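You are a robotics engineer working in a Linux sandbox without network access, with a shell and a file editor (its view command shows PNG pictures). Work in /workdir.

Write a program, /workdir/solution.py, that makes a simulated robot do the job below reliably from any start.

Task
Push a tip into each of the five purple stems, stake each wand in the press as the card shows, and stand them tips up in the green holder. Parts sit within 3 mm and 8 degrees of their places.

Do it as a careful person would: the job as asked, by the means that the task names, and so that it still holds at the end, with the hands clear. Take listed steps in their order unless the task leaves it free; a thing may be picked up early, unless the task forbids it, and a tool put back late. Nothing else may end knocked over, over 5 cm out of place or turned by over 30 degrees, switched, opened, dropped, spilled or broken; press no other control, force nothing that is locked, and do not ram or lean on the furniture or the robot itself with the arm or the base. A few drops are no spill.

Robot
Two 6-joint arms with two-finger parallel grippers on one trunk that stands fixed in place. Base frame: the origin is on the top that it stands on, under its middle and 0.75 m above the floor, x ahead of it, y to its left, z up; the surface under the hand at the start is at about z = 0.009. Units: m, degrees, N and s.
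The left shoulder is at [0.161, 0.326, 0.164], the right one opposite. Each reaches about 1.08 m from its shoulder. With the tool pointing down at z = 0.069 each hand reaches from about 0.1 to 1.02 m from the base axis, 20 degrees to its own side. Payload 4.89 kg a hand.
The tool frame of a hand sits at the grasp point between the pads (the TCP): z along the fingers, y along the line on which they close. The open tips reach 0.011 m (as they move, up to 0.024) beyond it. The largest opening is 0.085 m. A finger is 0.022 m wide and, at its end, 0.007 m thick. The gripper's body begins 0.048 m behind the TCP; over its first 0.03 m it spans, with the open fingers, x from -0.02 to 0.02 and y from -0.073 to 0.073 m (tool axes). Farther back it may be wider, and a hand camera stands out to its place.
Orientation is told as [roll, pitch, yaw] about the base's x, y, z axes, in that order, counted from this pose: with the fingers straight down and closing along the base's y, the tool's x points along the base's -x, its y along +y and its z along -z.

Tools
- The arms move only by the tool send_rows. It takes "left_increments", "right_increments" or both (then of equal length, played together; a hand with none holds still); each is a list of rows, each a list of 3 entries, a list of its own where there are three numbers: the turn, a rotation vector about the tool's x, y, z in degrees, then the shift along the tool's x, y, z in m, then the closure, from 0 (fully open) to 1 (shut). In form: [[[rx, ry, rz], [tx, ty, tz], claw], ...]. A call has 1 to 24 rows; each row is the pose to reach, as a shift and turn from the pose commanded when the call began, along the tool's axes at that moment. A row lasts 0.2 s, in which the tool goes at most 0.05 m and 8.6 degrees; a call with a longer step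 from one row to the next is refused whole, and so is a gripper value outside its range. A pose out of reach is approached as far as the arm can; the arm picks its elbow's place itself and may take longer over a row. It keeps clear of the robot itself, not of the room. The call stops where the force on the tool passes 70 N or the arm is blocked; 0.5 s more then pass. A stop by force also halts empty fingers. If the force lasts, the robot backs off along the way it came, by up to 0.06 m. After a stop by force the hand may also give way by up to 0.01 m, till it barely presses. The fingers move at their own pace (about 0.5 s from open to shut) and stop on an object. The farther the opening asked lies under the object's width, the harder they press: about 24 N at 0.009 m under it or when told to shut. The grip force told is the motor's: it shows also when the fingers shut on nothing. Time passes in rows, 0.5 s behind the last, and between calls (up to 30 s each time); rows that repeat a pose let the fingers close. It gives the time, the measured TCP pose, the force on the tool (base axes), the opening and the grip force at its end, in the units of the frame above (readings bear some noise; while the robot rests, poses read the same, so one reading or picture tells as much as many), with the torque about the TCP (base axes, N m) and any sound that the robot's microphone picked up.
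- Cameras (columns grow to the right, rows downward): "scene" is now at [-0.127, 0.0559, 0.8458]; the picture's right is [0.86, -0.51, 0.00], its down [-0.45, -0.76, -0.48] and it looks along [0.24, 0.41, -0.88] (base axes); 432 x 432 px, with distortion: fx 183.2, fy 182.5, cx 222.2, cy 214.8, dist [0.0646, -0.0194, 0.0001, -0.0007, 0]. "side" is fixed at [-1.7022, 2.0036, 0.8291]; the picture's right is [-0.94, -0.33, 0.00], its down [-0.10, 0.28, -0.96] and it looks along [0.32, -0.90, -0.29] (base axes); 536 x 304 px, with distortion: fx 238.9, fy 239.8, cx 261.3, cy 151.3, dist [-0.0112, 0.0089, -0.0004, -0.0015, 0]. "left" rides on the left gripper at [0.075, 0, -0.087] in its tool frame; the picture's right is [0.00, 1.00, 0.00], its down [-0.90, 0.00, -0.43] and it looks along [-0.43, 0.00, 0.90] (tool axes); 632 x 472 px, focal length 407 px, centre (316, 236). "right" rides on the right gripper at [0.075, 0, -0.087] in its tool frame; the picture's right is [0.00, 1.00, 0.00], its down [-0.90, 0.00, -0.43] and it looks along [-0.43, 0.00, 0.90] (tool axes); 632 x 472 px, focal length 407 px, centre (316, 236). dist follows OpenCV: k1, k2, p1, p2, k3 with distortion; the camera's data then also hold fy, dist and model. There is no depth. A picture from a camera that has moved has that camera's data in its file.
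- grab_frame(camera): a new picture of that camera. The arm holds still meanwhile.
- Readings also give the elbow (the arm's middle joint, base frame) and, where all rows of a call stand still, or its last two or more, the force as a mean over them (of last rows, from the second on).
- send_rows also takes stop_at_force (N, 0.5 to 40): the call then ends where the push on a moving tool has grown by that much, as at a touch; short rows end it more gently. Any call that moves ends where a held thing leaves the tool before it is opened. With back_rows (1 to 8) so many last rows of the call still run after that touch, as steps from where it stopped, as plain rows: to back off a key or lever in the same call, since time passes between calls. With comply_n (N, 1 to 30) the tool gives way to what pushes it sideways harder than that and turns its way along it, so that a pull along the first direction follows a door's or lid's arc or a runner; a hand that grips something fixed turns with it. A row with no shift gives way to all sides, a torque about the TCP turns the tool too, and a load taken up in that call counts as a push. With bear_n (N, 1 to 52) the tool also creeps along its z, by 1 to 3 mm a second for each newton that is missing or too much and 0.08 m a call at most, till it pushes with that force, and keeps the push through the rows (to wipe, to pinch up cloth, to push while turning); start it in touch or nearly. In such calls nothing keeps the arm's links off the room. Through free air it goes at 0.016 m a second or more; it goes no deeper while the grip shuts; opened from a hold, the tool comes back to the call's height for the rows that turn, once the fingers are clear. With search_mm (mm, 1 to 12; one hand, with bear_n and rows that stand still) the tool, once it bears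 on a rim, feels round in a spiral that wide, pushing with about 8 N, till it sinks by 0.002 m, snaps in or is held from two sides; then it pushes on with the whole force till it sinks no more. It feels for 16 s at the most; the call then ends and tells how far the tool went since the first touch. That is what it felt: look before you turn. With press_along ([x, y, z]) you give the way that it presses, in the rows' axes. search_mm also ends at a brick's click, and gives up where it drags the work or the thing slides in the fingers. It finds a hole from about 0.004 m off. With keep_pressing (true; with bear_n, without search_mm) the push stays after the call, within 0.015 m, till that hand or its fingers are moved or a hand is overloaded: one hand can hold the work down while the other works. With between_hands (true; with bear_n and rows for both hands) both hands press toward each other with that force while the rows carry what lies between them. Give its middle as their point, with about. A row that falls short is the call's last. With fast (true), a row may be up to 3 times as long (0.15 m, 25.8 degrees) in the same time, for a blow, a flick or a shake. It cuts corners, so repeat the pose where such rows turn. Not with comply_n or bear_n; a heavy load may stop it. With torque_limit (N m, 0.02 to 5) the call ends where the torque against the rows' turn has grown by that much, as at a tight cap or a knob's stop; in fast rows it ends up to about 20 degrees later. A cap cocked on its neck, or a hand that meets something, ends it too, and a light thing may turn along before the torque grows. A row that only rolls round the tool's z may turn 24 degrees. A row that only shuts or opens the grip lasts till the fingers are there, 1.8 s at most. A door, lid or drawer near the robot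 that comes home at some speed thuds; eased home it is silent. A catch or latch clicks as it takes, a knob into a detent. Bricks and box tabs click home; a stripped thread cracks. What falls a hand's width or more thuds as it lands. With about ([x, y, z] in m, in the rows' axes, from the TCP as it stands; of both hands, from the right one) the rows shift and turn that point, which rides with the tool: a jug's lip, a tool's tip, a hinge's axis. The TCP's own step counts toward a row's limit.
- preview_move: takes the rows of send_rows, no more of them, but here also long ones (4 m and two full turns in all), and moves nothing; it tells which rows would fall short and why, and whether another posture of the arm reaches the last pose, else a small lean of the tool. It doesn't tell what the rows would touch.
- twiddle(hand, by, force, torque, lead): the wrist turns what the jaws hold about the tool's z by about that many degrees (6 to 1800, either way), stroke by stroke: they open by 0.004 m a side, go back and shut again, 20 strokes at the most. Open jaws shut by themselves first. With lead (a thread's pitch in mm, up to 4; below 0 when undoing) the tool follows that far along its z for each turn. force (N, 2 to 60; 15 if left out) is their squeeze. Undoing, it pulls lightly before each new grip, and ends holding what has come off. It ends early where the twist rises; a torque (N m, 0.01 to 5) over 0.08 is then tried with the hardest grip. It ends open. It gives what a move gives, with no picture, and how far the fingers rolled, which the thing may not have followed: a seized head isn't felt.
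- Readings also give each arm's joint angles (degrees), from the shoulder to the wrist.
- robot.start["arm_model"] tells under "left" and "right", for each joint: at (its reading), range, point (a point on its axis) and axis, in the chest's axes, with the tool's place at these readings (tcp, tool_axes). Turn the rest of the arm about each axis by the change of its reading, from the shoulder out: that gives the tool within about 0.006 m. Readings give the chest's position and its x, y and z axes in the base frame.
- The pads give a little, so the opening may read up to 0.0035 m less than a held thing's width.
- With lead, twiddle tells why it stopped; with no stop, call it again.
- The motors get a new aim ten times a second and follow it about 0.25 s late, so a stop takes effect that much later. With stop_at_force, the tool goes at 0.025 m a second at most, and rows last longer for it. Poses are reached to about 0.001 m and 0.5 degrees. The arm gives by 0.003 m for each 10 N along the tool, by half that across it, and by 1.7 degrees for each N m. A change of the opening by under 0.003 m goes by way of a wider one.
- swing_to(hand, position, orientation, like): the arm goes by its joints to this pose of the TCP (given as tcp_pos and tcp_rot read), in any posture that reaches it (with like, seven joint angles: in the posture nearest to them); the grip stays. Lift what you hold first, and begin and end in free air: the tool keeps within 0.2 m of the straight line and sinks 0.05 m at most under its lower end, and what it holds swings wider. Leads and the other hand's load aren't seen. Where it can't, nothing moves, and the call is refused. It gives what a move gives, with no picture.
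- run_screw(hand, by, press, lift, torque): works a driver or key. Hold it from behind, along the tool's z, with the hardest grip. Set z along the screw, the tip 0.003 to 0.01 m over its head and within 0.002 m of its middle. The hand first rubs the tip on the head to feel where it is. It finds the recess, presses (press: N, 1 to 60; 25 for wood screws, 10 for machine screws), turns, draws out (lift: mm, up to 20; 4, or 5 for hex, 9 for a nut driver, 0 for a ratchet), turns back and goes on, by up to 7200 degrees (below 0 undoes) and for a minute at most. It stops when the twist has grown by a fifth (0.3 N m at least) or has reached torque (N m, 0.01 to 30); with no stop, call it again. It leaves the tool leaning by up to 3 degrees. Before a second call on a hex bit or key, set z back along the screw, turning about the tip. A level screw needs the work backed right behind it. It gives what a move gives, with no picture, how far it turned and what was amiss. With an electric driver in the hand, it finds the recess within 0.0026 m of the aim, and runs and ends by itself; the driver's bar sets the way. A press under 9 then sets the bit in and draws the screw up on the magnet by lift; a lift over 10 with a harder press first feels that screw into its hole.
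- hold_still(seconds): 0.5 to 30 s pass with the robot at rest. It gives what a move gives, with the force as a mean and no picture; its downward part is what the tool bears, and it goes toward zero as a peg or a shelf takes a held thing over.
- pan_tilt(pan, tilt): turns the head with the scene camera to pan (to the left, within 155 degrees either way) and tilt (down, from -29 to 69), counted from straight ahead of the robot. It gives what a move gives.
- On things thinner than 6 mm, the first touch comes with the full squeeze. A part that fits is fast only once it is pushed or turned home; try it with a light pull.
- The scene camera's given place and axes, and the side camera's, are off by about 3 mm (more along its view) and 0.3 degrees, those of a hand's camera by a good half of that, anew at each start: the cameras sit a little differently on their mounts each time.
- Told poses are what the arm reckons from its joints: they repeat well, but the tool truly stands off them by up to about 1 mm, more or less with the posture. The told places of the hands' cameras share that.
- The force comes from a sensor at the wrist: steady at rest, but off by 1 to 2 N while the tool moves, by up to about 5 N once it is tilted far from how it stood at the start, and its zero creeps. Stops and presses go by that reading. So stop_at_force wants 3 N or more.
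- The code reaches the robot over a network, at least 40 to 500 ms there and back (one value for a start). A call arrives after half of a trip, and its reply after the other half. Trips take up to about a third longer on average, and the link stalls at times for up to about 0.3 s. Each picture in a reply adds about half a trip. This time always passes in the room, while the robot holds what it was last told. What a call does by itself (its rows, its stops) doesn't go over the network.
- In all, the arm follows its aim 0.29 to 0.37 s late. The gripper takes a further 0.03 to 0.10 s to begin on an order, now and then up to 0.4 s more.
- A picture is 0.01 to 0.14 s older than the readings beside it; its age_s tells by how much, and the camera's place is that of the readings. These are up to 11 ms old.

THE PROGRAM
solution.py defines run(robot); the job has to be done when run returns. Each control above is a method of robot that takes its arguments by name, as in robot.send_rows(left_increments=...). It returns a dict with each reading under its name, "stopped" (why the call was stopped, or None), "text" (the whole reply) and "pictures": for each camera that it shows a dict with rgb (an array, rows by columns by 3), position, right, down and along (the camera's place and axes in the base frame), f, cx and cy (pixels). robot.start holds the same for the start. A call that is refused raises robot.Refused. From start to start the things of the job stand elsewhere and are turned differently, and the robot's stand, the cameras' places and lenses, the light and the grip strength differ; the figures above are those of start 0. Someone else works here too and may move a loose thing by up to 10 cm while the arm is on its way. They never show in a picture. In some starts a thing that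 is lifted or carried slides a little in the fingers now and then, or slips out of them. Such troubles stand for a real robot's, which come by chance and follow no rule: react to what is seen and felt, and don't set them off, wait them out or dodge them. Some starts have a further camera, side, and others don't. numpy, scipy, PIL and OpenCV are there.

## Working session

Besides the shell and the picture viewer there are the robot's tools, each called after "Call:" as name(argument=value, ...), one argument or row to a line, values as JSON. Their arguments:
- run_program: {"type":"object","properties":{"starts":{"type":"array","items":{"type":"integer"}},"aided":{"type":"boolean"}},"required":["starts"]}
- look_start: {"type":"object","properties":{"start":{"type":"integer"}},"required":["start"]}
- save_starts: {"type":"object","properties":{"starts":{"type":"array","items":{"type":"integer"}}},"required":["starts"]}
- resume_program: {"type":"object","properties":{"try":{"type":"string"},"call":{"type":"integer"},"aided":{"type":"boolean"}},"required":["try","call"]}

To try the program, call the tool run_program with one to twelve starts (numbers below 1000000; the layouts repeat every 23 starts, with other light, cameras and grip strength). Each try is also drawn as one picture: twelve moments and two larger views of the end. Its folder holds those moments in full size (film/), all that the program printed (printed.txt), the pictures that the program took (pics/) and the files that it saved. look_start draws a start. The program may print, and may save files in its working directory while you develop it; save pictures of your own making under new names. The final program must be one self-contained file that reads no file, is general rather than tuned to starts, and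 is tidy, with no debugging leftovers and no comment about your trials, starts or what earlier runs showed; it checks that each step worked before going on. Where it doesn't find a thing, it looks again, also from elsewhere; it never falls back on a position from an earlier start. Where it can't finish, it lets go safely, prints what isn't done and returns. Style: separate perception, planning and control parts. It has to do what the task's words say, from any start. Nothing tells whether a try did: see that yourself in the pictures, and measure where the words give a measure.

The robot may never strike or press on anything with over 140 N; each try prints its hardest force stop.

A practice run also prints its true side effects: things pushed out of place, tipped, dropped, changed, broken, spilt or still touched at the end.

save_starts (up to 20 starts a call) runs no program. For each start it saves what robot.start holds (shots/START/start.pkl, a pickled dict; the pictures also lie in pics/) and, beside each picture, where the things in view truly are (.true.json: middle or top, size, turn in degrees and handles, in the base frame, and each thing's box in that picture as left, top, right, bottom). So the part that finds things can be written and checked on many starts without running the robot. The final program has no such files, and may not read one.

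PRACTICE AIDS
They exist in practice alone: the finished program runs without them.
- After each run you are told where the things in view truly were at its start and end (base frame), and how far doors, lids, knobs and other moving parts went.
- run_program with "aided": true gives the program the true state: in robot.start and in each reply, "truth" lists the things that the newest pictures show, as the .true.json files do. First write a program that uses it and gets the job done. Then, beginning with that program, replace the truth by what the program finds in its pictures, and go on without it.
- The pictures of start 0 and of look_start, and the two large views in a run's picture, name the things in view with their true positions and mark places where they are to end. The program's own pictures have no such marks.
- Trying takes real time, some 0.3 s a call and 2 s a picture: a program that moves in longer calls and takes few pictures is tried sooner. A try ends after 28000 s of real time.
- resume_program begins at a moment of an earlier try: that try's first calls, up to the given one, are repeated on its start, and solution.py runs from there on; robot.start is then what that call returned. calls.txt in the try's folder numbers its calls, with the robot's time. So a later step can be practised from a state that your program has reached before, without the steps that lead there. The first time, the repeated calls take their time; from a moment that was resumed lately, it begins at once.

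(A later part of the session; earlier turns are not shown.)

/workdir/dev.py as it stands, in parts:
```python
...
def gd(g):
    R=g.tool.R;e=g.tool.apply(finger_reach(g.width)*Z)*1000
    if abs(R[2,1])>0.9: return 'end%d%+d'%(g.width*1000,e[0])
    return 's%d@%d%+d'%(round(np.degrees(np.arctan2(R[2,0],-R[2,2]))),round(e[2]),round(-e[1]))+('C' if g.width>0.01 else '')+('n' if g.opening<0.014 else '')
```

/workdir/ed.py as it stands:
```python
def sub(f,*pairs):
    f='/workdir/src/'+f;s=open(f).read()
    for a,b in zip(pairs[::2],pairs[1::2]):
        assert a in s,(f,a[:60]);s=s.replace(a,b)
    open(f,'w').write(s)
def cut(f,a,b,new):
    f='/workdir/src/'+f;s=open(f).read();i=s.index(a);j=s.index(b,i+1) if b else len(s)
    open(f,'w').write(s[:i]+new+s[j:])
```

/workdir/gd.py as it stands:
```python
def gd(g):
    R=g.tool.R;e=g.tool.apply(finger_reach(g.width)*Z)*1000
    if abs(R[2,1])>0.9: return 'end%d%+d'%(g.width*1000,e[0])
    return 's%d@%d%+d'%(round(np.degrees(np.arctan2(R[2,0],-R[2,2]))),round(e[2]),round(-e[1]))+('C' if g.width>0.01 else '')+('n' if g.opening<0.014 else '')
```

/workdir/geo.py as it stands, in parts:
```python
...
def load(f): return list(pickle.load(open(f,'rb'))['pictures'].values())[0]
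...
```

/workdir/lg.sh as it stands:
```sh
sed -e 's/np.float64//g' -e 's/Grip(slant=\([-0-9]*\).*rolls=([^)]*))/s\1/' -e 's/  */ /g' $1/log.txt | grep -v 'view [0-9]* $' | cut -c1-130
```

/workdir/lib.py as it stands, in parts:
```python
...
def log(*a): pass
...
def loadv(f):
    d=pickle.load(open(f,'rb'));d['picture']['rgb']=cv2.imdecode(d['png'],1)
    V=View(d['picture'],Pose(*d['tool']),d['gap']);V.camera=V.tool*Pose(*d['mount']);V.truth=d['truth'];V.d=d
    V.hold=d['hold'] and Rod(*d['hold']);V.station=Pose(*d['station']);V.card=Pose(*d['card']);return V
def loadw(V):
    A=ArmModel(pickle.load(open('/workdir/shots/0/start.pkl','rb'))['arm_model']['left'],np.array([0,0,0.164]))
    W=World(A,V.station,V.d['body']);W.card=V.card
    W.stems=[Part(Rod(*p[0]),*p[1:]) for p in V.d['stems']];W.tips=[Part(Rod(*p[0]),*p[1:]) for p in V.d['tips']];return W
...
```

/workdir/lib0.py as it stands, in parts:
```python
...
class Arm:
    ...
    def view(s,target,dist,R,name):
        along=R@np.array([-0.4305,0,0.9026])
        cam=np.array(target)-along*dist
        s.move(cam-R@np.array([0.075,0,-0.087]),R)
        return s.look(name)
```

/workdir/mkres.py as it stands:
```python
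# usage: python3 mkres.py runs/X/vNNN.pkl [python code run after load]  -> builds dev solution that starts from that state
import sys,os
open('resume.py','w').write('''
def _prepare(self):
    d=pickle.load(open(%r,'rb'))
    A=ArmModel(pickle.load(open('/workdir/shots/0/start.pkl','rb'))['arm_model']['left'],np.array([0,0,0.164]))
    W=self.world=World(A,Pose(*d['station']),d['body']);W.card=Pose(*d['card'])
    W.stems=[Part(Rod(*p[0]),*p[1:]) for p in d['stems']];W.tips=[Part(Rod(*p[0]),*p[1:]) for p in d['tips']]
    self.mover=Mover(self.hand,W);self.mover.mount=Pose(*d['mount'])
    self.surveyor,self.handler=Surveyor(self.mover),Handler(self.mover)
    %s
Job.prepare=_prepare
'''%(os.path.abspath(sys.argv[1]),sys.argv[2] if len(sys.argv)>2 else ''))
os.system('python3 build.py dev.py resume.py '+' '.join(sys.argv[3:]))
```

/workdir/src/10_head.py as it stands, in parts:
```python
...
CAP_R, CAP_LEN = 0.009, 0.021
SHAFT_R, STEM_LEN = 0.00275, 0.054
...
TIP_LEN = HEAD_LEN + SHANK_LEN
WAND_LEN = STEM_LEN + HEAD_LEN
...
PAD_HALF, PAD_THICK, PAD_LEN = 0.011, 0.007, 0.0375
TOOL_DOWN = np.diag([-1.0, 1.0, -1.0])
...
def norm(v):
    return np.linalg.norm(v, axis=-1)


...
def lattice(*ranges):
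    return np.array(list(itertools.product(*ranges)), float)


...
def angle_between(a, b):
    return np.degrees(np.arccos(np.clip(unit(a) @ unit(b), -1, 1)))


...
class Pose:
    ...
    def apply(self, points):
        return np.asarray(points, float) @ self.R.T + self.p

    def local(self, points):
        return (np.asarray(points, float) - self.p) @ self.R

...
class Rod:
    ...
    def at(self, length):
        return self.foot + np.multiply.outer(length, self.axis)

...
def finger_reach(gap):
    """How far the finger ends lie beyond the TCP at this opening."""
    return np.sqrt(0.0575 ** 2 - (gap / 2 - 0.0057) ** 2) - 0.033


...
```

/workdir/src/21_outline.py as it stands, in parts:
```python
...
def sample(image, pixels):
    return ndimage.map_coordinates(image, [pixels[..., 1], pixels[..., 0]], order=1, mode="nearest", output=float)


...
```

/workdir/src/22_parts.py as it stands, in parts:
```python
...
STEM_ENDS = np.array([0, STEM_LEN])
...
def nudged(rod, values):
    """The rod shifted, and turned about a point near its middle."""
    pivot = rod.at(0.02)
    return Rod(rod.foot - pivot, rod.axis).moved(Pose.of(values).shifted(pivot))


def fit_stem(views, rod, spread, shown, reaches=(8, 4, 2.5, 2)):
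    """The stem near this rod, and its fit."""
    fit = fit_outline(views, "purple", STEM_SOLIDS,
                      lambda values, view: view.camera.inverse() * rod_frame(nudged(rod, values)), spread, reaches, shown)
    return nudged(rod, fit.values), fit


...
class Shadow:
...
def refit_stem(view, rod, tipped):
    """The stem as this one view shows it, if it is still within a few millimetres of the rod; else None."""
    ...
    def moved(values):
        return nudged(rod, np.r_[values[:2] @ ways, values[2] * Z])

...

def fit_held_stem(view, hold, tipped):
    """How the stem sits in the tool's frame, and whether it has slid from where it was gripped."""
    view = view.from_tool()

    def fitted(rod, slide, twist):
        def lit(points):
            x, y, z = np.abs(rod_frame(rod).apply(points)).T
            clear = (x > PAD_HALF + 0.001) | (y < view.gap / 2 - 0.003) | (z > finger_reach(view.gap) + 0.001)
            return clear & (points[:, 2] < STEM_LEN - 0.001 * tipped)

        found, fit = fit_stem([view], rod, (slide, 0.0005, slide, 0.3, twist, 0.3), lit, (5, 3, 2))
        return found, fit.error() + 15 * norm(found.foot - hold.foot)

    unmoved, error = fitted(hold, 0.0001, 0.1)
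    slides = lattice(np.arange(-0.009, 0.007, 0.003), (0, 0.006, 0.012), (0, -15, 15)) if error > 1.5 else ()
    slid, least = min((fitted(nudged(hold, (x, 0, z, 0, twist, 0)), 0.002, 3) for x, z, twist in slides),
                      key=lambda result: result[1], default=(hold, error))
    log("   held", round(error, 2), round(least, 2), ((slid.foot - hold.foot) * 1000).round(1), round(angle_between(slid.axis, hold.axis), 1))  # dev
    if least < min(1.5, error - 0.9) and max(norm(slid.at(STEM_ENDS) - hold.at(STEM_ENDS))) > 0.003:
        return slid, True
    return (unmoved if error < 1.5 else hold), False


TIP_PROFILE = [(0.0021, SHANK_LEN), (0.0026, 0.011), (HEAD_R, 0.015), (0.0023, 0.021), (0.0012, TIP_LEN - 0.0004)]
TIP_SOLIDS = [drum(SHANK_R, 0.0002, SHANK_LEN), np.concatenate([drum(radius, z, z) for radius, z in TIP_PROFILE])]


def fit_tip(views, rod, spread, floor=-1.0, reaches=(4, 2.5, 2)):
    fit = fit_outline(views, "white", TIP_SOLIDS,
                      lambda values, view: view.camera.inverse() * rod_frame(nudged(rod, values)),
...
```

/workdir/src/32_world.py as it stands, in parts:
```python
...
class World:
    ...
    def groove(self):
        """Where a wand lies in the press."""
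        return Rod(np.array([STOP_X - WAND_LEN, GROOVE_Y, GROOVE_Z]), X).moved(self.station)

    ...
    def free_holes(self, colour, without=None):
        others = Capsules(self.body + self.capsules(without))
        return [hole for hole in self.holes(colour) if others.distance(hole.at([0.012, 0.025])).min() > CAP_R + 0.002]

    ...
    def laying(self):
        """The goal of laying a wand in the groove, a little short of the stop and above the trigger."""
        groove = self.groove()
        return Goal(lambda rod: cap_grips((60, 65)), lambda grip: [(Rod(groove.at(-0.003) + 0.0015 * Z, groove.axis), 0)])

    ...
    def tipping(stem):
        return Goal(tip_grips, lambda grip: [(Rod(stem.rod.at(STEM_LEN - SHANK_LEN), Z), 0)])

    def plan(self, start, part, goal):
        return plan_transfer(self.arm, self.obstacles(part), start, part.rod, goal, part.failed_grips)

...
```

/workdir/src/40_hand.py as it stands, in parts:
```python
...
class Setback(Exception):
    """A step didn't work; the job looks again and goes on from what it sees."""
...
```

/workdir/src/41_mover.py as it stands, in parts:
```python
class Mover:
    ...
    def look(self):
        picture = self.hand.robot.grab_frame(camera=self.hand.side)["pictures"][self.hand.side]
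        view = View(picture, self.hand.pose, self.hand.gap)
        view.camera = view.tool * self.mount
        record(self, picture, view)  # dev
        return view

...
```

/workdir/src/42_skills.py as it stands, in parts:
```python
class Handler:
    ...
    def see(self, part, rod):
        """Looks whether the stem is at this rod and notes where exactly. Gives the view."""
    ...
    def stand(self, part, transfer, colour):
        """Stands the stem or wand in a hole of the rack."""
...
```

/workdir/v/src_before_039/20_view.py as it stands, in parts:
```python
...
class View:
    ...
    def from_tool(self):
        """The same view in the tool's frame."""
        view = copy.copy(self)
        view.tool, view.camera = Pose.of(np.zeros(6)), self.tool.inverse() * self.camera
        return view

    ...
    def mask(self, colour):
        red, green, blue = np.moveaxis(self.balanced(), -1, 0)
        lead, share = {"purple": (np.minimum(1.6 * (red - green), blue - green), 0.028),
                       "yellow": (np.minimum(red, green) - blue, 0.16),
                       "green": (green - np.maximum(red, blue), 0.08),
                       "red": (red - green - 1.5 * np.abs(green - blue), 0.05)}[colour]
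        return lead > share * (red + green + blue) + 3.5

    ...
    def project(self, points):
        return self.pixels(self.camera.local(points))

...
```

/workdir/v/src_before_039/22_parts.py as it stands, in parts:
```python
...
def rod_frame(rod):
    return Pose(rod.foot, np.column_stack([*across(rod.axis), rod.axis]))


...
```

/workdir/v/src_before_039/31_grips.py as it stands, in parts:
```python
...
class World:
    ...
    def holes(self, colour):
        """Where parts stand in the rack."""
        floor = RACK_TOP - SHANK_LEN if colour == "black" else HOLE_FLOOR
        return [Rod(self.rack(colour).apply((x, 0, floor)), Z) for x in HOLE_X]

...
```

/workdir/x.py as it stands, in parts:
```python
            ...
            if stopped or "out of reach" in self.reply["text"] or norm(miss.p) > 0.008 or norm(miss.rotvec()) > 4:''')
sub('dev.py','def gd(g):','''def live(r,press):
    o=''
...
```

```bash
cd /workdir && sed -i "s#'src/#'#; s#sub('dev.py'#sub('../dev.py'#" x.py && python3 x.py && cat >> e2.py <<'E'
def restake(self,n):
    W=self.world;w=[p for p in W.stems if p.lost][0];self.handler.see(w,W.groove())
    for k in range(n):
        self.stand(w,'yellow',W.free_holes('yellow')[k%2+1:])
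        self.handler.stake(w,W.plan(self.hand.aim,w,W.laying()))
    raise Setback('end')
E
python3 mkres.py runs/039_start7/v324.pkl "restake(self,3)" e2.py; cat t_plan.py | head -60
```

```text
2196 lines
from lib import *
import sys
A=ArmModel(pickle.load(open('shots/0/start.pkl','rb'))['arm_model']['left'],np.array([0,0,0.164]))
BODY=pickle.load(open('runs/020_start4/v007.pkl','rb'))['body']
exec(open('gd.py').read())
def desc(W,t): return 'NONE' if t is None else '%s/c%.1f/h%d'%(gd(t.grip),t.cost,round((W.station.local(t.target.foot)[0]+0.024)/0.042))
FAIL=[]
class Sim:
    def __init__(s,W): s.W=W;s.cur=Pose(np.array([0.35,0.6,0.3]),TOOL_DOWN);s.out=[]
    def do(s,p,t):
        W=s.W;s.out.append(('FREE ' if t and t.frees else '')+desc(W,t))
        if t is None: return
        P=Planner(A,W.obstacles(),t.grip.opening)
        if not P.way(s.cur,raised(t.pick,HOVER)): s.out.append('NOWAY1');FAIL.append((P,s.cur,raised(t.pick,HOVER)))
        P=Planner(A,W.obstacles(p),t.grip.width,part_capsules(p.rod.moved(t.pick.inverse()),p.length))
        if not P.way(raised(t.pick,0.03),raised(t.place,0.03)): s.out.append('NOWAY2');FAIL.append((P,raised(t.pick,0.03),raised(t.place,0.03)))
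        s.cur=raised(t.place,HOVER);p.rod=Rod(t.target.foot-0.001*Z,t.target.axis)
def sim(W,rest=True):
    S=Sim(W);do=S.do;out=S.out;W.tips=[Part(h,TIP_LEN) for h in W.holes('black')]
    def seat(p,c): p.rod=min(W.holes(c),key=lambda h:norm(h.foot-p.rod.foot))
    t0=time.time()
    for _ in range(9):
        loose=[p for p in W.stems if not W.stands_in(p,'yellow')]
        if not loose: break
        p,t=W.plan_racking(S.cur,loose);do(p,t)
        if t and t.frees: continue
        if t: seat(p,'yellow')
        else: out.append('%s%s'%(W.station.local(p.rod.foot).round(3),p.rod.axis.round(2)));p.rod=W.free_holes('yellow',p)[0]
    out.append('%.0fs'%(time.time()-t0))
    if not rest: return ' '.join(out)
    t0=time.time();out.append('\n  tips');W.stems.sort(key=lambda p:p.rod.foot[0])
    for p,tip in list(zip(W.stems,W.tips)):
        do(tip,W.plan(S.cur,tip,W.tipping(p)));W.tips.remove(tip);p.length=WAND_LEN
    out.append('%.0fs\n  wands'%(time.time()-t0));t0=time.time()
    for p in W.stems[::-1]:
        t=W.plan(S.cur,p,W.laying())
        if t is None:
            out.append('MOVE');do(p,W.plan(S.cur,p,W.standing(W.free_holes('yellow')[::-1])));seat(p,'yellow');t=W.plan(S.cur,p,W.laying())
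        do(p,t);p.rod=W.groove();do(p,W.plan(S.cur,p,W.standing(W.free_holes('green',p))));seat(p,'green');out.append('|')
    return ' '.join(out)+' %.0fs'%(time.time()-t0)
def w2():
    s,c,st=pickle.load(open('w2.pkl','rb'));W=World(A,Pose(*s),BODY);W.card=Pose(*c);W.stems=[Part(Rod(*r),STEM_LEN) for r in st];return W
def empty(y):
    W=World(A,Pose(np.array([0.25,y,0]),np.eye(3)),BODY);W.card=W.station*level_pose((0.25,0.225,0,0));return W
def scatter(seed,y0=None,lying=0.4):
    g=np.random.default_rng(seed);y=g.choice([0.07,0.07,0.37,0.42,0.47,0.52]);W=empty(y0 or y)
    W.card=W.station*level_pose((0.25+g.uniform(-0.03,0.03),0.225+g.uniform(-0.015,0.01),0,g.uniform(-5,5)))
    while len(W.stems)<5:
        c=W.station.apply((g.uniform(-0.11,0.22),g.uniform(0.19,0.42),0));a=heading(g.uniform(0,360))
        r=Rod(c-0.027*a+CAP_R*Z,a) if g.random()<lying else Rod(c,Z)
        ob=W.obstacles();ob.boxes=ob.boxes[ob.boxes[:,5]>0];S=capsule_spheres(part_capsules(r,STEM_LEN))
        if min((ob.distance(S[:,:3]*(1,1,0)+z*Z)-0.009).min() for z in (0.001,0.02,0.04,0.06,0.08))>0.002 and norm((S[:,:3]-A.base)[:,:2]).min()>0.095 and W.station.local(r.at(0.01))[1]<0.415: W.stems.append(Part(r,STEM_LEN))
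    return W
if __name__=='__main__':
    for s in range(int(sys.argv[1]),int(sys.argv[2])):
        W=scatter(s);o=sim(W,False)
        if 'NO' in o or 'FREE' in o: print(s,W.station.p[1],o,flush=True)
```

Call:
resume_program(
  try="039_start7",
  call=324,
  aided=true,
)

```text
start 7: the program ran to its end; ended at 925 s after 113 calls; force stops 0; side effects: none; picture: runs/045_start7/film.png
truly, at the start (base frame, m): purple stem middle [0.341, 0.767, 0.027], turned 75.0 degrees; purple stem middle [0.167, 0.585, 0.027], turned -52.0 degrees; purple stem middle [0.369, 0.625, 0.027], turned 92.0 degrees; purple stem middle [0.447, 0.626, 0.027], turned 137.0 degrees; purple stem middle [0.387, 0.582, 0.027], turned 159.0 degrees; doe foot tip middle [0.226, 0.725, 0.028], turned 90.0 degrees; doe foot tip middle [0.268, 0.725, 0.028], turned 90.0 degrees; doe foot tip middle [0.31, 0.725, 0.028], turned 90.0 degrees; doe foot tip middle [0.352, 0.725, 0.028], turned 90.0 degrees; doe foot tip middle [0.394, 0.725, 0.028], turned 90.0 degrees; batch press air lever middle [0.486, 0.17, 0.044], turned to 0.0 degrees (shut 90.0, open 0.0)
truly, at the end (base frame, m): purple stem middle [0.268, 0.085, 0.038], turned -5.0 degrees; purple stem middle [0.226, 0.655, 0.038], turned -66.0 degrees; purple stem middle [0.394, 0.655, 0.038], turned 90.0 degrees; purple stem middle [0.226, 0.384, 0.046], turned -90.0 degrees; purple stem middle [0.227, 0.085, 0.038], turned 57.0 degrees; doe foot tip middle [0.261, 0.384, 0.046], turned -89.0 degrees; batch press trigger middle [0.213, 0.373, 0.035], slid to -0.0 (shut 0.0, open 0.003); left staking pin middle [0.25, 0.439, 0.046], slid to -0.0 (shut 0.0, open 0.006); right staking pin middle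 [0.25, 0.306, 0.046], slid to -0.0 (shut 0.0, open 0.006); batch press air lever middle [0.486, 0.17, 0.044], turned to 0.0 degrees (shut 90.0, open 0.0); sample set leaflet middle [0.249, 0.558, -0.207], turned -90.0 degrees; staking card middle [0.594, 0.595, 0.12], turned -90.0 degrees
truly, parts that move: batch press air lever turns from 90 (shut) to 0 (open) degrees: 0 at the start, 0 to 0 on the way, 0 at the end; batch press trigger slides from 0 (shut) to 3 (open) mm: -0 at the start, -0 to 2.3 on the way, -0 at the end; left staking pin slides from 0 (shut) to 6 (open) mm: -0 at the start, -0 to 5.1 on the way, -0 at the end; right staking pin slides from 0 (shut) to 6 (open) mm: -0 at the start, -0 to 4.6 on the way, -0 at the end; light switch rocker turns from -7 (shut) to 7 (open) degrees: 7 at the start, 7 to 7 on the way, 7 at the end; second light switch rocker turns from -7 (shut) to 7 (open) degrees: 7 at the start, 7 to 7 on the way, 7 at the end
Stopping: end.
Not done: of five stems, 1 lack a tip, 2 aren't staked and 3 don't stand in the green holder.
```

```bash
cd /workdir; ./lg.sh runs/045_start7 | grep -v ' line\|shift'
```

```text
 0.0 refit [-0.5 -0.66 0. ] [0.96 1. 1. ] 105
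 0.0 pick [-0.051 0.014 0.046] [1. 0.01 0. ] s60@20+4C -> [0.06 0.285 0.012] 1.08
 727.7 refit [ 0.1 -0.03 0. ] [0.98 1. 1. ] 103
 732.7 gap 0.0179 [-0.04 0.17 -0.33] 24.8
 743.2 view 10 TRUE held off [ 0.3 0.4 -1.5] tilt 1/0
 743.2 held 0.86 0.86 [0. 0. 0.] 0.0
 754.2 down False [-0.59 0.25 0.73] [-1.3 0.6 -1.1]
 757.7 refit [ 1.25 -1.38 -0. ] [1. 1. 1.] 36
 757.7 pick [0.061 0.284 0.011] [0. 0. 1.] s65@20+7C -> [-0.053 0.015 0.054] 1.18
 760.5 refit [-0.21 -0.21 0. ] [1. 1. 1.] 38
 765.5 gap 0.0182 [-0.04 0.41 -0.11] 25.4
 775.1 view 27 TRUE held off [0.3 0.5 1.5] tilt 94/94
 775.1 held 0.54 0.54 [0. 0. 0.] 0.0
 777.8 view 29 TRUE held off [0.5 0.1 0.7] tilt 94/94
 777.8 held 0.66 0.66 [0. 0. 0.] 0.0
 782.2 down False [-0.21 0.12 0.21] [1.4 1.2 0.1]
 784.4 stop [ 0.47 -0.28 4.59] [-3.7 -0.1 0.2]
 784.4 view 33 TRUE held off [0.4 0.1 1.1] tilt 94/94
 784.4 refit [-0.07 -0.01 0.15] [0.43 0.42 1. ] 104
 786.7 strike 2.2 -1.1 [-1. 1.2 4.5] w[-23 15 46] t91 b=1.6 l=4.9 r=4.5
 787.6 strike 2.8 -1.9 [-3.3 3.2 5.5] heard: click w[-23 15 46] t90 b=2.3 l=4.9 r=4.5
 792.8 refit [-0.18 -0.46 0. ] [0.83 0.61 1. ] 105
 792.8 pick [-0.051 0.015 0.046] [1. 0.02 0. ] s60@20+4C -> [0.102 0.285 0.012] 0.99
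 795.5 refit [ 0.47 -0.11 0. ] [0.84 0.69 1. ] 104
 800.5 gap 0.0182 [-0.22 0.13 0.37] 25.0
 811.0 view 48 TRUE held off [-0.5 0.5 0.3] tilt 0/0
 811.0 held 0.77 0.77 [0. 0. 0.] 0.0
 816.0 down False [-0.07 -0.46 -0.05] [-1.3 -0.3 -1.5]
 819.4 refit [ 1.13 -1.06 -0. ] [1. 1. 1.] 36
 819.4 pick [0.103 0.284 0.011] [0. 0. 1.] s65@20+7C -> [-0.053 0.015 0.054] 1.19
 822.7 refit [-0.24 -0.72 0. ] [0.97 0.91 1. ] 39
 828.1 gap 0.0179 [-0.28 -0. -0.41] 25.1
 838.0 view 62 TRUE held off [0.8 0.3 1.9] tilt 94/94 SLIDE
 838.0 held 0.8 0.8 [0. 0. 0.] 0.0
 840.7 view 64 TRUE held off [ 0.5 -0.3 1.2] tilt 94/94
 840.7 held 0.92 0.92 [0. 0. 0.] 0.0
 845.1 down False [-0.74 -0.12 0.1 ] [1.6 1.1 0.3]
 847.3 stop [ 0.44 -0.11 5.05] [-3.8 0.1 0.1]
 847.3 view 68 TRUE held off [0.6 0. 1.5] tilt 94/94
 847.3 refit [-0.12 -0.04 0.25] [0.49 0.5 1. ] 102
 849.7 strike 2.2 -1.1 [-2.8 2.5 4.9] w[-23 15 47] t92 b=1.5 l=5.1 r=4.5
 850.7 strike 2.8 -1.8 [-2.9 -0.5 5.8] heard: click w[-23 15 47] t91 b=2.2 l=4.9 r=4.6
 855.9 refit [-0.26 -0.53 0. ] [0.95 0.92 1. ] 104
 855.9 pick [-0.051 0.014 0.046] [1. 0.01 0. ] s60@20+4C -> [0.06 0.285 0.012] 1.03
 858.3 refit [-0.13 -0.03 0. ] [0.94 0.91 1. ] 103
 863.3 gap 0.0182 [-0.45 0.11 -0.23] 24.9
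 873.9 view 83 TRUE held off [-0.2 0.8 0.1] tilt 1/0
 873.9 held 1.01 1.01 [0. 0. 0.] 0.0
 883.1 down False [-0.27 -0.59 -0.2 ] [-1. -0.1 -2.3]
 886.5 refit [ 0.69 -1.37 -0. ] [0.97 1. 1. ] 35
 886.5 pick [0.061 0.284 0.011] [0. 0. 1.] s65@20+7C -> [-0.053 0.015 0.054] 1.18
 889.3 refit [-0.11 -0.15 0. ] [1. 1. 1.] 38
 894.3 gap 0.0175 [-0.57 0.54 -0.11] 25.0
 904.1 view 99 TRUE held off [0.3 0.5 1.4] tilt 94/94
 904.1 held 0.7 0.7 [0. 0. 0.] 0.0
 906.9 view 101 TRUE held off [ 0.6 -0.4 1.4] tilt 94/94
 906.9 held 0.66 0.66 [0. 0. 0.] 0.0
 913.2 down False [ 0.35 -0.17 0.31] [1. 1. 0.]
 915.2 stop [ 0.15 -0.17 4.41] [-2.4 0.3 0.2]
 916.4 stop [ 0.43 -0.27 4.16] [-4.3 0.4 0.3]
 916.4 view 107 TRUE held off [ 0.5 -0.9 0.6] tilt 94/94
 916.4 refit [-0.05 0. 0.11] [0.45 0.35 1. ] 98
 918.6 strike 2.2 -0.8 [-5. 1.4 4.6] w[-23 15 46] t91 b=1.3 l=5.1 r=4.4
 919.6 strike 2.8 -1.7 [-4.7 1.2 5.8] heard: click w[-23 15 46] t90 b=2.3 l=5.1 r=4.4
 924.8 refit [-0.71 -0.96 0. ] [0.97 0.97 1. ] 104
 924.8 PRINT Stopping: end.
 924.8 PRINT Not done: of five stems, 1 lack a tip, 2 aren't staked and 3 don't stand in the green holder.
```

```bash
cd /workdir && cat > x.py <<'E'
from ed import *
sub('31_grips.py','0.0203, 0.0072','0.0203, 0.0067','0.0200, 0.0064','0.0200, 0.0059')
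sub('22_parts.py','''    view = view.from_tool()

    def fitted''','''    view = view.from_tool()
    low, high = (CAP_LEN / 2, STEM_LEN - 0.001) if tipped else (-1, 1)  # a wand's cap may mirror the green holder

    def fitted''','return clear & (points[:, 2] < STEM_LEN - 0.001 * tipped)','return clear & (low < points[:, 2]) & (points[:, 2] < high)')
sub('42_skills.py','        refit_stem(mover.look(), mover.hold.moved(hand.pose), True)  # dev\n','')
E
python3 x.py; cat > a.py <<'E'
from lib import *
import lib
out=[]
lib.log=lambda *a: out.append(a)
for f in sorted(glob.glob('runs/039_start*/v*.pkl')):
    d=pickle.load(open(f,'rb'))
    if d['hold'] and d['length']==WAND_LEN:
        V=loadv(f);r,s=fit_held_stem(V,V.hold,True)
        if out[-1][1]>1.2: print(f,s,out[-1])
print(len(out))
V=loadv('runs/039_start7/v905.pkl');W=loadw(V)
print([(W.station.local(p.rod.foot).round(3),p.rod.axis.round(2),p.lost) for p in W.tips+W.stems])
tip=W.tips[0];stem=[p for p in W.stems if p.length==STEM_LEN][0];cur=Pose(np.array([0.35,0.6,0.3]),TOOL_DOWN)
for h in (4,2,1,0):
    stem.rod=W.holes('yellow')[h]
    for plan in (W.plan,W.plan_freeing):
        t0=time.time();t=plan(cur,tip,W.tipping(stem));print(h,t and (gd(t.grip),t.cost),time.time()-t0)
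E
python3 a.py
```

```text
runs/039_start2/v267.pkl False ('   held', np.float64(1.36), np.float64(1.36), array([0., 0., 0.]), np.float64(0.0))
runs/039_start2/v269.pkl False ('   held', np.float64(1.55), np.float64(0.66), array([-2. ,  0.1,  0.5]), np.float64(2.3))
runs/039_start2/v290.pkl False ('   held', np.float64(1.36), np.float64(1.36), array([0., 0., 0.]), np.float64(0.0))
runs/039_start2/v346.pkl False ('   held', np.float64(1.48), np.float64(1.48), array([0., 0., 0.]), np.float64(0.0))
runs/039_start2/v348.pkl True ('   held', np.float64(1.77), np.float64(0.73), array([-7.5,  0.1, 11.3]), np.float64(1.3))
runs/039_start2/v370.pkl False ('   held', np.float64(1.65), np.float64(0.91), array([-0.3, -0. , -0.3]), np.float64(0.5))
runs/039_start2/v392.pkl False ('   held', np.float64(1.68), np.float64(1.05), array([-2.6, -0. ,  5.4]), np.float64(14.4))
runs/039_start3/v369.pkl False ('   held', np.float64(1.61), np.float64(0.97), array([3.4, 0.1, 3.4]), np.float64(14.4))
runs/039_start3/v392.pkl True ('   held', np.float64(4.0), np.float64(1.31), array([-4.8,  0.1, -2.8]), np.float64(15.1))
runs/039_start5/v391.pkl False ('   held', np.float64(1.67), np.float64(0.95), array([-6.1, -0.4, 16.4]), np.float64(14.8))
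runs/039_start5/v393.pkl False ('   held', np.float64(1.95), np.float64(0.68), array([-2. ,  0. ,  1.2]), np.float64(0.3))
runs/039_start8/v223.pkl False ('   held', np.float64(1.26), np.float64(1.26), array([0., 0., 0.]), np.float64(0.0))
runs/039_start8/v259.pkl False ('   held', np.float64(1.34), np.float64(1.34), array([0., 0., 0.]), np.float64(0.0))
runs/039_start8/v261.pkl False ('   held', np.float64(1.67), np.float64(0.65), array([-1.7, -0.1,  0.1]), np.float64(2.2))
runs/039_start8/v301.pkl False ('   held', np.float64(1.52), np.float64(0.73), array([-2.3,  0. ,  1.5]), np.float64(1.5))
runs/039_start8/v348.pkl False ('   held', np.float64(1.57), np.float64(0.72), array([-1.5,  0.8,  0.2]), np.float64(2.1))
runs/039_start8/v350.pkl False ('   held', np.float64(1.74), np.float64(0.62), array([-1.7, -0.1,  0.1]), np.float64(2.0))
runs/039_start8/v372.pkl False ('   held', np.float64(1.51), np.float64(0.96), array([0.4, 0.7, 8.9]), np.float64(14.6))
runs/039_start8/v421.pkl True ('   held', np.float64(4.0), np.float64(1.49), array([-3.1,  1.3,  5.6]), np.float64(0.5))
runs/039_start8/v423.pkl False ('   held', np.float64(1.65), np.float64(1.61), array([-0.6,  1.3,  0.5]), np.float64(1.2))
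runs/039_start8/v446.pkl True ('   held', np.float64(4.0), np.float64(1.15), array([2.6, 0.7, 4.8]), np.float64(14.2))
runs/039_start8/v468.pkl False ('   held', np.float64(4.0), np.float64(1.54), array([-3.7,  0.6,  5.3]), np.float64(15.1))
runs/039_start9/v225.pkl False ('   held', np.float64(1.35), np.float64(1.35), array([0., 0., 0.]), np.float64(0.0))
runs/039_start9/v247.pkl True ('   held', np.float64(1.73), np.float64(0.54), array([-3.1, -0. ,  3.9]), np.float64(1.4))
runs/039_start9/v276.pkl False ('   held', np.float64(1.29), np.float64(1.29), array([0., 0., 0.]), np.float64(0.0))
runs/039_start9/v309.pkl False ('   held', np.float64(1.36), np.float64(1.36), array([0., 0., 0.]), np.float64(0.0))
runs/039_start9/v416.pkl True ('   held', np.float64(4.0), np.float64(1.2), array([-2.3, -0.2,  3.7]), np.float64(0.4))
runs/039_start9/v439.pkl True ('   held', np.float64(4.0), np.float64(1.28), array([-3.1, -0.3,  4.2]), np.float64(15.0))
88
[(array([0.117, 0.314, 0.003]), array([0.95, 0.31, 0.  ]), np.False_), (array([ 0.017, -0.285,  0.011]), array([0., 0., 1.]), False), (array([0.144, 0.284, 0.011]), array([0., 0., 1.]), False), (array([-0.018,  0.066,  0.019]), array([-0.01, -1.  ,  0.  ]), False), (array([-0.024, -0.285,  0.011]), array([0., 0., 1.]), False), (array([-0.05 ,  0.015,  0.046]), array([1.  , 0.01, 0.  ]), False)]
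4 None 0.021414756774902344
4 None 0.7707343101501465
2 None 0.037016868591308594
2 None 1.0079066753387451
1 None 0.03552746772766113
1 None 1.0353574752807617
0 None 0.036635398864746094
0 None 0.9737238883972168
```

```bash
cd /workdir && sed -n '/^class Fit/,/^def [a-z_]*fixture/p' src/21_outline.py | head -70
```

```text
class Fit:
    """The fitted values, the points of the body's outline that were looked for, and by how many pixels
    each misses an edge."""
    values: np.ndarray
    points: np.ndarray
    misses: np.ndarray

    def support(self, low=-np.inf, high=np.inf, unseen=0.0):
        """The share of the outline between two heights of the body that lies on an edge."""
        some = self.misses[(self.points[:, 2] >= low) & (self.points[:, 2] <= high)]
        return float(np.mean(some < 1.3)) if len(some) > 3 else unseen

    def error(self):
        """From 0 for a long outline that lies on its edges to 4 for none."""
        return float(np.mean(np.minimum(np.r_[self.misses, [2] * 4], 2) ** 2))


def fit_outline(views, colour, solids, place, spread, reaches=(8, 4, 2.5, 2), shown=None):
    """The values for which place(values, view), the body's pose before the camera, lays its outline on the
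    colour's edges. The values are expected to lie within about the spread of zero.
    shown(points) tells which points of the body can be seen."""
    spread = np.asarray(spread, float)
    images = [view.strength(colour) for view in views]
    scaled = np.zeros(len(spread) + 1)
    for reach in reaches:
        matches = []
        for view, image in zip(views, images):
            points, pixels, normals = outline(view, solids, place(scaled[:-1] * spread, view))
            if shown is not None:
                points, pixels, normals = (part[shown(points)] for part in (points, pixels, normals))
            offsets, falls = find_edges(image, pixels, normals, reach)
            matches.append((view, points, pixels + offsets[:, None] * normals, normals, falls))
        trust = np.clip(np.concatenate([match[-1] for match in matches]) / 4 - 0.4, 0, 1)
        if trust.sum() < 8:
            return Fit(scaled[:-1] * spread, np.concatenate([match[1] for match in matches]), trust + np.inf)

        def misses(guess):
            return np.concatenate([
                ((view.pixels(place(guess[:-1] * spread, view).apply(points)) - edges) * normals).sum(1)
                for view, points, edges, normals, _ in matches]) + 0.15 * guess[-1]

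        for _ in range(4):
            miss = misses(scaled)
            slopes = np.array([misses(scaled + 0.01 * step) - miss for step in np.eye(len(scaled))]) / 0.01
            weights = trust / (1 + (miss / (0.3 * reach)) ** 2)
            scaled -= np.linalg.solve(slopes * weights @ slopes.T + np.eye(len(scaled)), slopes * weights @ miss + scaled)
    FITS.append((matches, misses(scaled), trust, scaled[-1] * 0.15))  # dev
    del FITS[:-3]  # dev
    return Fit(scaled[:-1] * spread, np.concatenate([match[1] for match in matches]),
               np.where(trust > 0, np.abs(misses(scaled)), np.inf))


FITS = []  # dev
RACK_SOLIDS = [block(RACK_X, (-RACK_HALF, RACK_HALF), (0, RACK_TOP))]
GROOVE_BANKS = [block((-ANVIL_HALF[0], ANVIL_HALF[0]), sides, [ANVIL_TOP])
                for sides in ((0.0025, GROOVE_Y - GROOVE_HALF), (GROOVE_Y + GROOVE_HALF, ANVIL_HALF[1]))]


def on_rack_top(points):
    return points[:, 2] > RACK_TOP - 1e-4


def before_trigger(points):
    """Which edges of the anvil stand out against the black trigger."""
    return (points[:, 0] < -0.003) & (points[:, 1] < TRIGGER_Y[1] - 0.003)


def level_pose(values):
    """From a shift and a turn about the vertical."""
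    return Pose(np.array(values[:3]), turn(Z, values[3]))
```

```bash
cd /workdir && cat > x.py <<'E'
from ed import *
cut('22_parts.py','def fit_held_stem','TIP_PROFILE','''def fit_held_stem(view, hold, tipped):
    """How the stem sits in the tool's frame, and whether it has slid from where it was gripped.
    Over the green holder, which the cap mirrors, a view along the stem doesn't tell."""
    view = view.from_tool()
    column, row = np.round(view.project(hold.foot)).astype(int)
    if angle_between(view.camera.p - hold.foot, hold.axis) < 30 and view.mask("green")[
            max(row - 45, 0):row + 45, max(column - 45, 0):column + 45].sum() > 200:
        return hold, False

    def fitted(rod, slide, twist):
        def lit(points):
            x, y, z = np.abs(rod_frame(rod).apply(points)).T
            clear = (x > PAD_HALF + 0.001) | (y < view.gap / 2 - 0.003) | (z > finger_reach(view.gap) + 0.001)
            return clear & (points[:, 2] < STEM_LEN - 0.001 * tipped)

        found, fit = fit_stem([view], rod, (slide, 0.0005, slide, 0.3, twist, 0.3), lit, (5, 3, 2))
        return found, fit.error() + 15 * norm(found.foot - hold.foot)

    unmoved, error = fitted(hold, 0.0003, 0.3)
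    slides = lattice(np.arange(-0.009, 0.007, 0.003), (0, 0.006, 0.012), (0, -15, 15)) if error > 1.5 else ()
    slid, least = min((fitted(nudged(hold, (x, 0, z, 0, twist, 0)), 0.002, 3) for x, z, twist in slides),
                      key=lambda result: result[1], default=(hold, error))
    log("   held", round(error, 2), round(least, 2), ((slid.foot - hold.foot) * 1000).round(1), round(angle_between(slid.axis, hold.axis), 1))  # dev
    if least < min(1.5, error - 0.9) and max(norm(slid.at(STEM_ENDS) - hold.at(STEM_ENDS))) > 0.003:
        return slid, True
    return (unmoved if error < 1.5 else hold), False


''')
E
python3 x.py; cat > a.py <<'E'
from lib import *
import lib
out=[]
lib.log=lambda *a: out.append(a)
E=[]
for f in sorted(glob.glob('runs/039_start*/v*.pkl')+glob.glob('runs/045_start*/v*.pkl')):
    d=pickle.load(open(f,'rb'))
    if d['hold'] and d['length']!=TIP_LEN:
        out.clear();V=loadv(f);r,s=fit_held_stem(V,V.hold,d['length']==WAND_LEN)
        ang=angle_between(V.from_tool().camera.p-V.hold.foot,V.hold.axis)
        if not out or out[-1][1]>1.3: print(f[5:],round(ang),s,out and out[-1][1:3])
        T=[np.array(t['centre']) for t in V.truth if t['name']=='purple stem']
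        e=[min(((t-q.moved(V.tool).at(0.027))*1000 for t in T),key=norm) for q in (V.hold,r)]
        if norm(e[0])<5: E.append((r.moved(V.tool).lean>45,*e[0],*e[1]))
E=np.array(E)
for k in (0,1): print(E[E[:,0]==k,1:].mean(0).round(2),E[E[:,0]==k,1:].std(0).round(2))
E
python3 a.py
```

```text
039_start2/v251.pkl 22 False []
039_start2/v290.pkl 22 False []
039_start2/v330.pkl 19 False []
039_start2/v370.pkl 15 False []
039_start2/v392.pkl 27 False []
039_start3/v202.pkl 22 False []
039_start3/v252.pkl 22 False []
039_start3/v291.pkl 22 False []
039_start3/v329.pkl 19 False []
039_start3/v369.pkl 11 False []
039_start3/v392.pkl 14 False []
039_start5/v281.pkl 21 False []
039_start5/v319.pkl 21 False []
039_start5/v357.pkl 19 False []
039_start5/v391.pkl 26 False (np.float64(1.5), np.float64(0.68))
039_start5/v416.pkl 14 False []
039_start5/v457.pkl 14 False []
039_start7/v261.pkl 21 False []
039_start7/v300.pkl 21 False []
039_start7/v905.pkl 21 False []
039_start8/v244.pkl 21 False []
039_start8/v283.pkl 21 False []
039_start8/v323.pkl 21 False []
039_start8/v372.pkl 18 False []
039_start8/v421.pkl 25 False (np.float64(1.84), np.float64(1.24))
039_start8/v423.pkl 25 False (np.float64(1.75), np.float64(1.26))
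039_start8/v446.pkl 10 False []
039_start8/v468.pkl 15 False []
039_start9/v207.pkl 21 False []
039_start9/v247.pkl 21 False []
039_start9/v309.pkl 21 False []
039_start9/v366.pkl 18 False []
039_start9/v416.pkl 10 False []
039_start9/v439.pkl 16 False []
045_start7/v033.pkl 24 False (np.float64(1.73), np.float64(1.22))
045_start7/v068.pkl 24 False (np.float64(1.59), np.float64(1.19))
045_start7/v107.pkl 25 False (np.float64(1.74), np.float64(1.28))
[0.35 0.01 0.04 0.36 0.1  0.07] [0.49 0.43 0.66 0.48 0.49 0.64]
[0.27 0.01 0.5  0.35 0.01 0.4 ] [0.5  0.43 0.6  0.48 0.5  0.56]
```

```bash
cd /workdir && cat > x.py <<'E'
from ed import *
cut('22_parts.py','def fit_held_stem','    slides = ','''def fit_held_stem(view, hold, tipped):
    """How the stem sits in the tool's frame, and whether it has slid from where it was gripped."""
    view = view.from_tool()
    around = view.project(hold.foot) + lattice(range(-45, 46, 5), range(-45, 46, 5))
    mirroring = sample(view.mask("green").astype(np.float32), around).mean() > 0.02
    low, high = CAP_LEN / 2 if mirroring else -np.inf, STEM_LEN - 0.001 * tipped

    def fitted(rod, slide, twist):
        def purple(points):
            x, y, z = np.abs(rod_frame(rod).apply(points)).T
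            lit = (x > PAD_HALF + 0.001) | (y < view.gap / 2 - 0.003) | (z > finger_reach(view.gap) + 0.001)
            return lit & (low < points[:, 2]) & (points[:, 2] < high)

        found, fit = fit_stem([view], rod, (slide, 0.0005, slide, 0.3, twist, 0.3), purple, (5, 3, 2))
        return found, fit.error() + 15 * norm(found.foot - hold.foot), len(fit.points)

    unmoved, error, count = fitted(hold, 0.0003, 0.3)
    log("   count", count)  # dev
    if count < 20:
        return hold, False
''')
sub('22_parts.py','    slid, least = min((fitted','    slid, least, _ = min((fitted','                      key=lambda result: result[1], default=(hold, error))','                         key=lambda result: result[1], default=(hold, error, count))')
E
python3 x.py; sed -i "s/if not out or out\[-1\]\[1\]>1.3: print(f\[5:\],round(ang),s,out and out\[-1\]\[1:3\])/if len(out)<2 or out[-1][1]>1.3: print(f[5:],round(ang),s,out[0][1],*out[-1][1:3])/" a.py; python3 a.py
```

```text
039_start2/v290.pkl 22 False 32 1.32 1.32
039_start2/v370.pkl 15 False 17 17
039_start2/v392.pkl 27 False 11 11
039_start3/v369.pkl 11 False 10 10
039_start3/v392.pkl 14 False 1 1
039_start5/v391.pkl 26 False 78 1.5 0.68
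039_start5/v416.pkl 14 False 15 15
039_start5/v457.pkl 14 False 17 17
039_start8/v372.pkl 18 False 26 1.51 0.96
039_start8/v421.pkl 25 False 76 1.84 1.24
039_start8/v423.pkl 25 False 76 1.75 1.26
039_start8/v446.pkl 10 False 8 8
039_start8/v468.pkl 15 False 2 2
039_start9/v416.pkl 10 False 7 7
039_start9/v439.pkl 16 False 1 1
045_start7/v033.pkl 24 False 73 1.73 1.22
045_start7/v068.pkl 24 False 73 1.59 1.19
045_start7/v107.pkl 25 False 72 1.74 1.28
[0.35 0.01 0.04 0.35 0.12 0.08] [0.49 0.43 0.66 0.46 0.49 0.66]
[0.27 0.01 0.5  0.35 0.01 0.4 ] [0.5  0.43 0.6  0.48 0.5  0.56]
```

```bash
cd /workdir; ls; wc -l src/*; nproc
```

```text
__pycache__
a.py
build.py
dev.py
drop.py
e1.py
e2.py
ed.py
exp_ctl.py
gd.py
geo.py
lg.sh
lib.py
lib0.py
mkres.py
modes.txt
mont.py
ov.py
p1.txt
p2.txt
pics
resume.py
runs
selfhits.pkl
shots
solution.py
src
start0
sv.py
t_plan.py
t_self.py
t_self2.py
v
views.pkl
w2.pkl
x.py
x_survey.py
   219 src/10_head.py
    94 src/20_view.py
   182 src/21_outline.py
   291 src/22_parts.py
   323 src/30_kin.py
   167 src/31_grips.py
   159 src/32_world.py
    91 src/40_hand.py
   186 src/41_mover.py
   210 src/42_skills.py
   151 src/50_job.py
  2073 total
2
```

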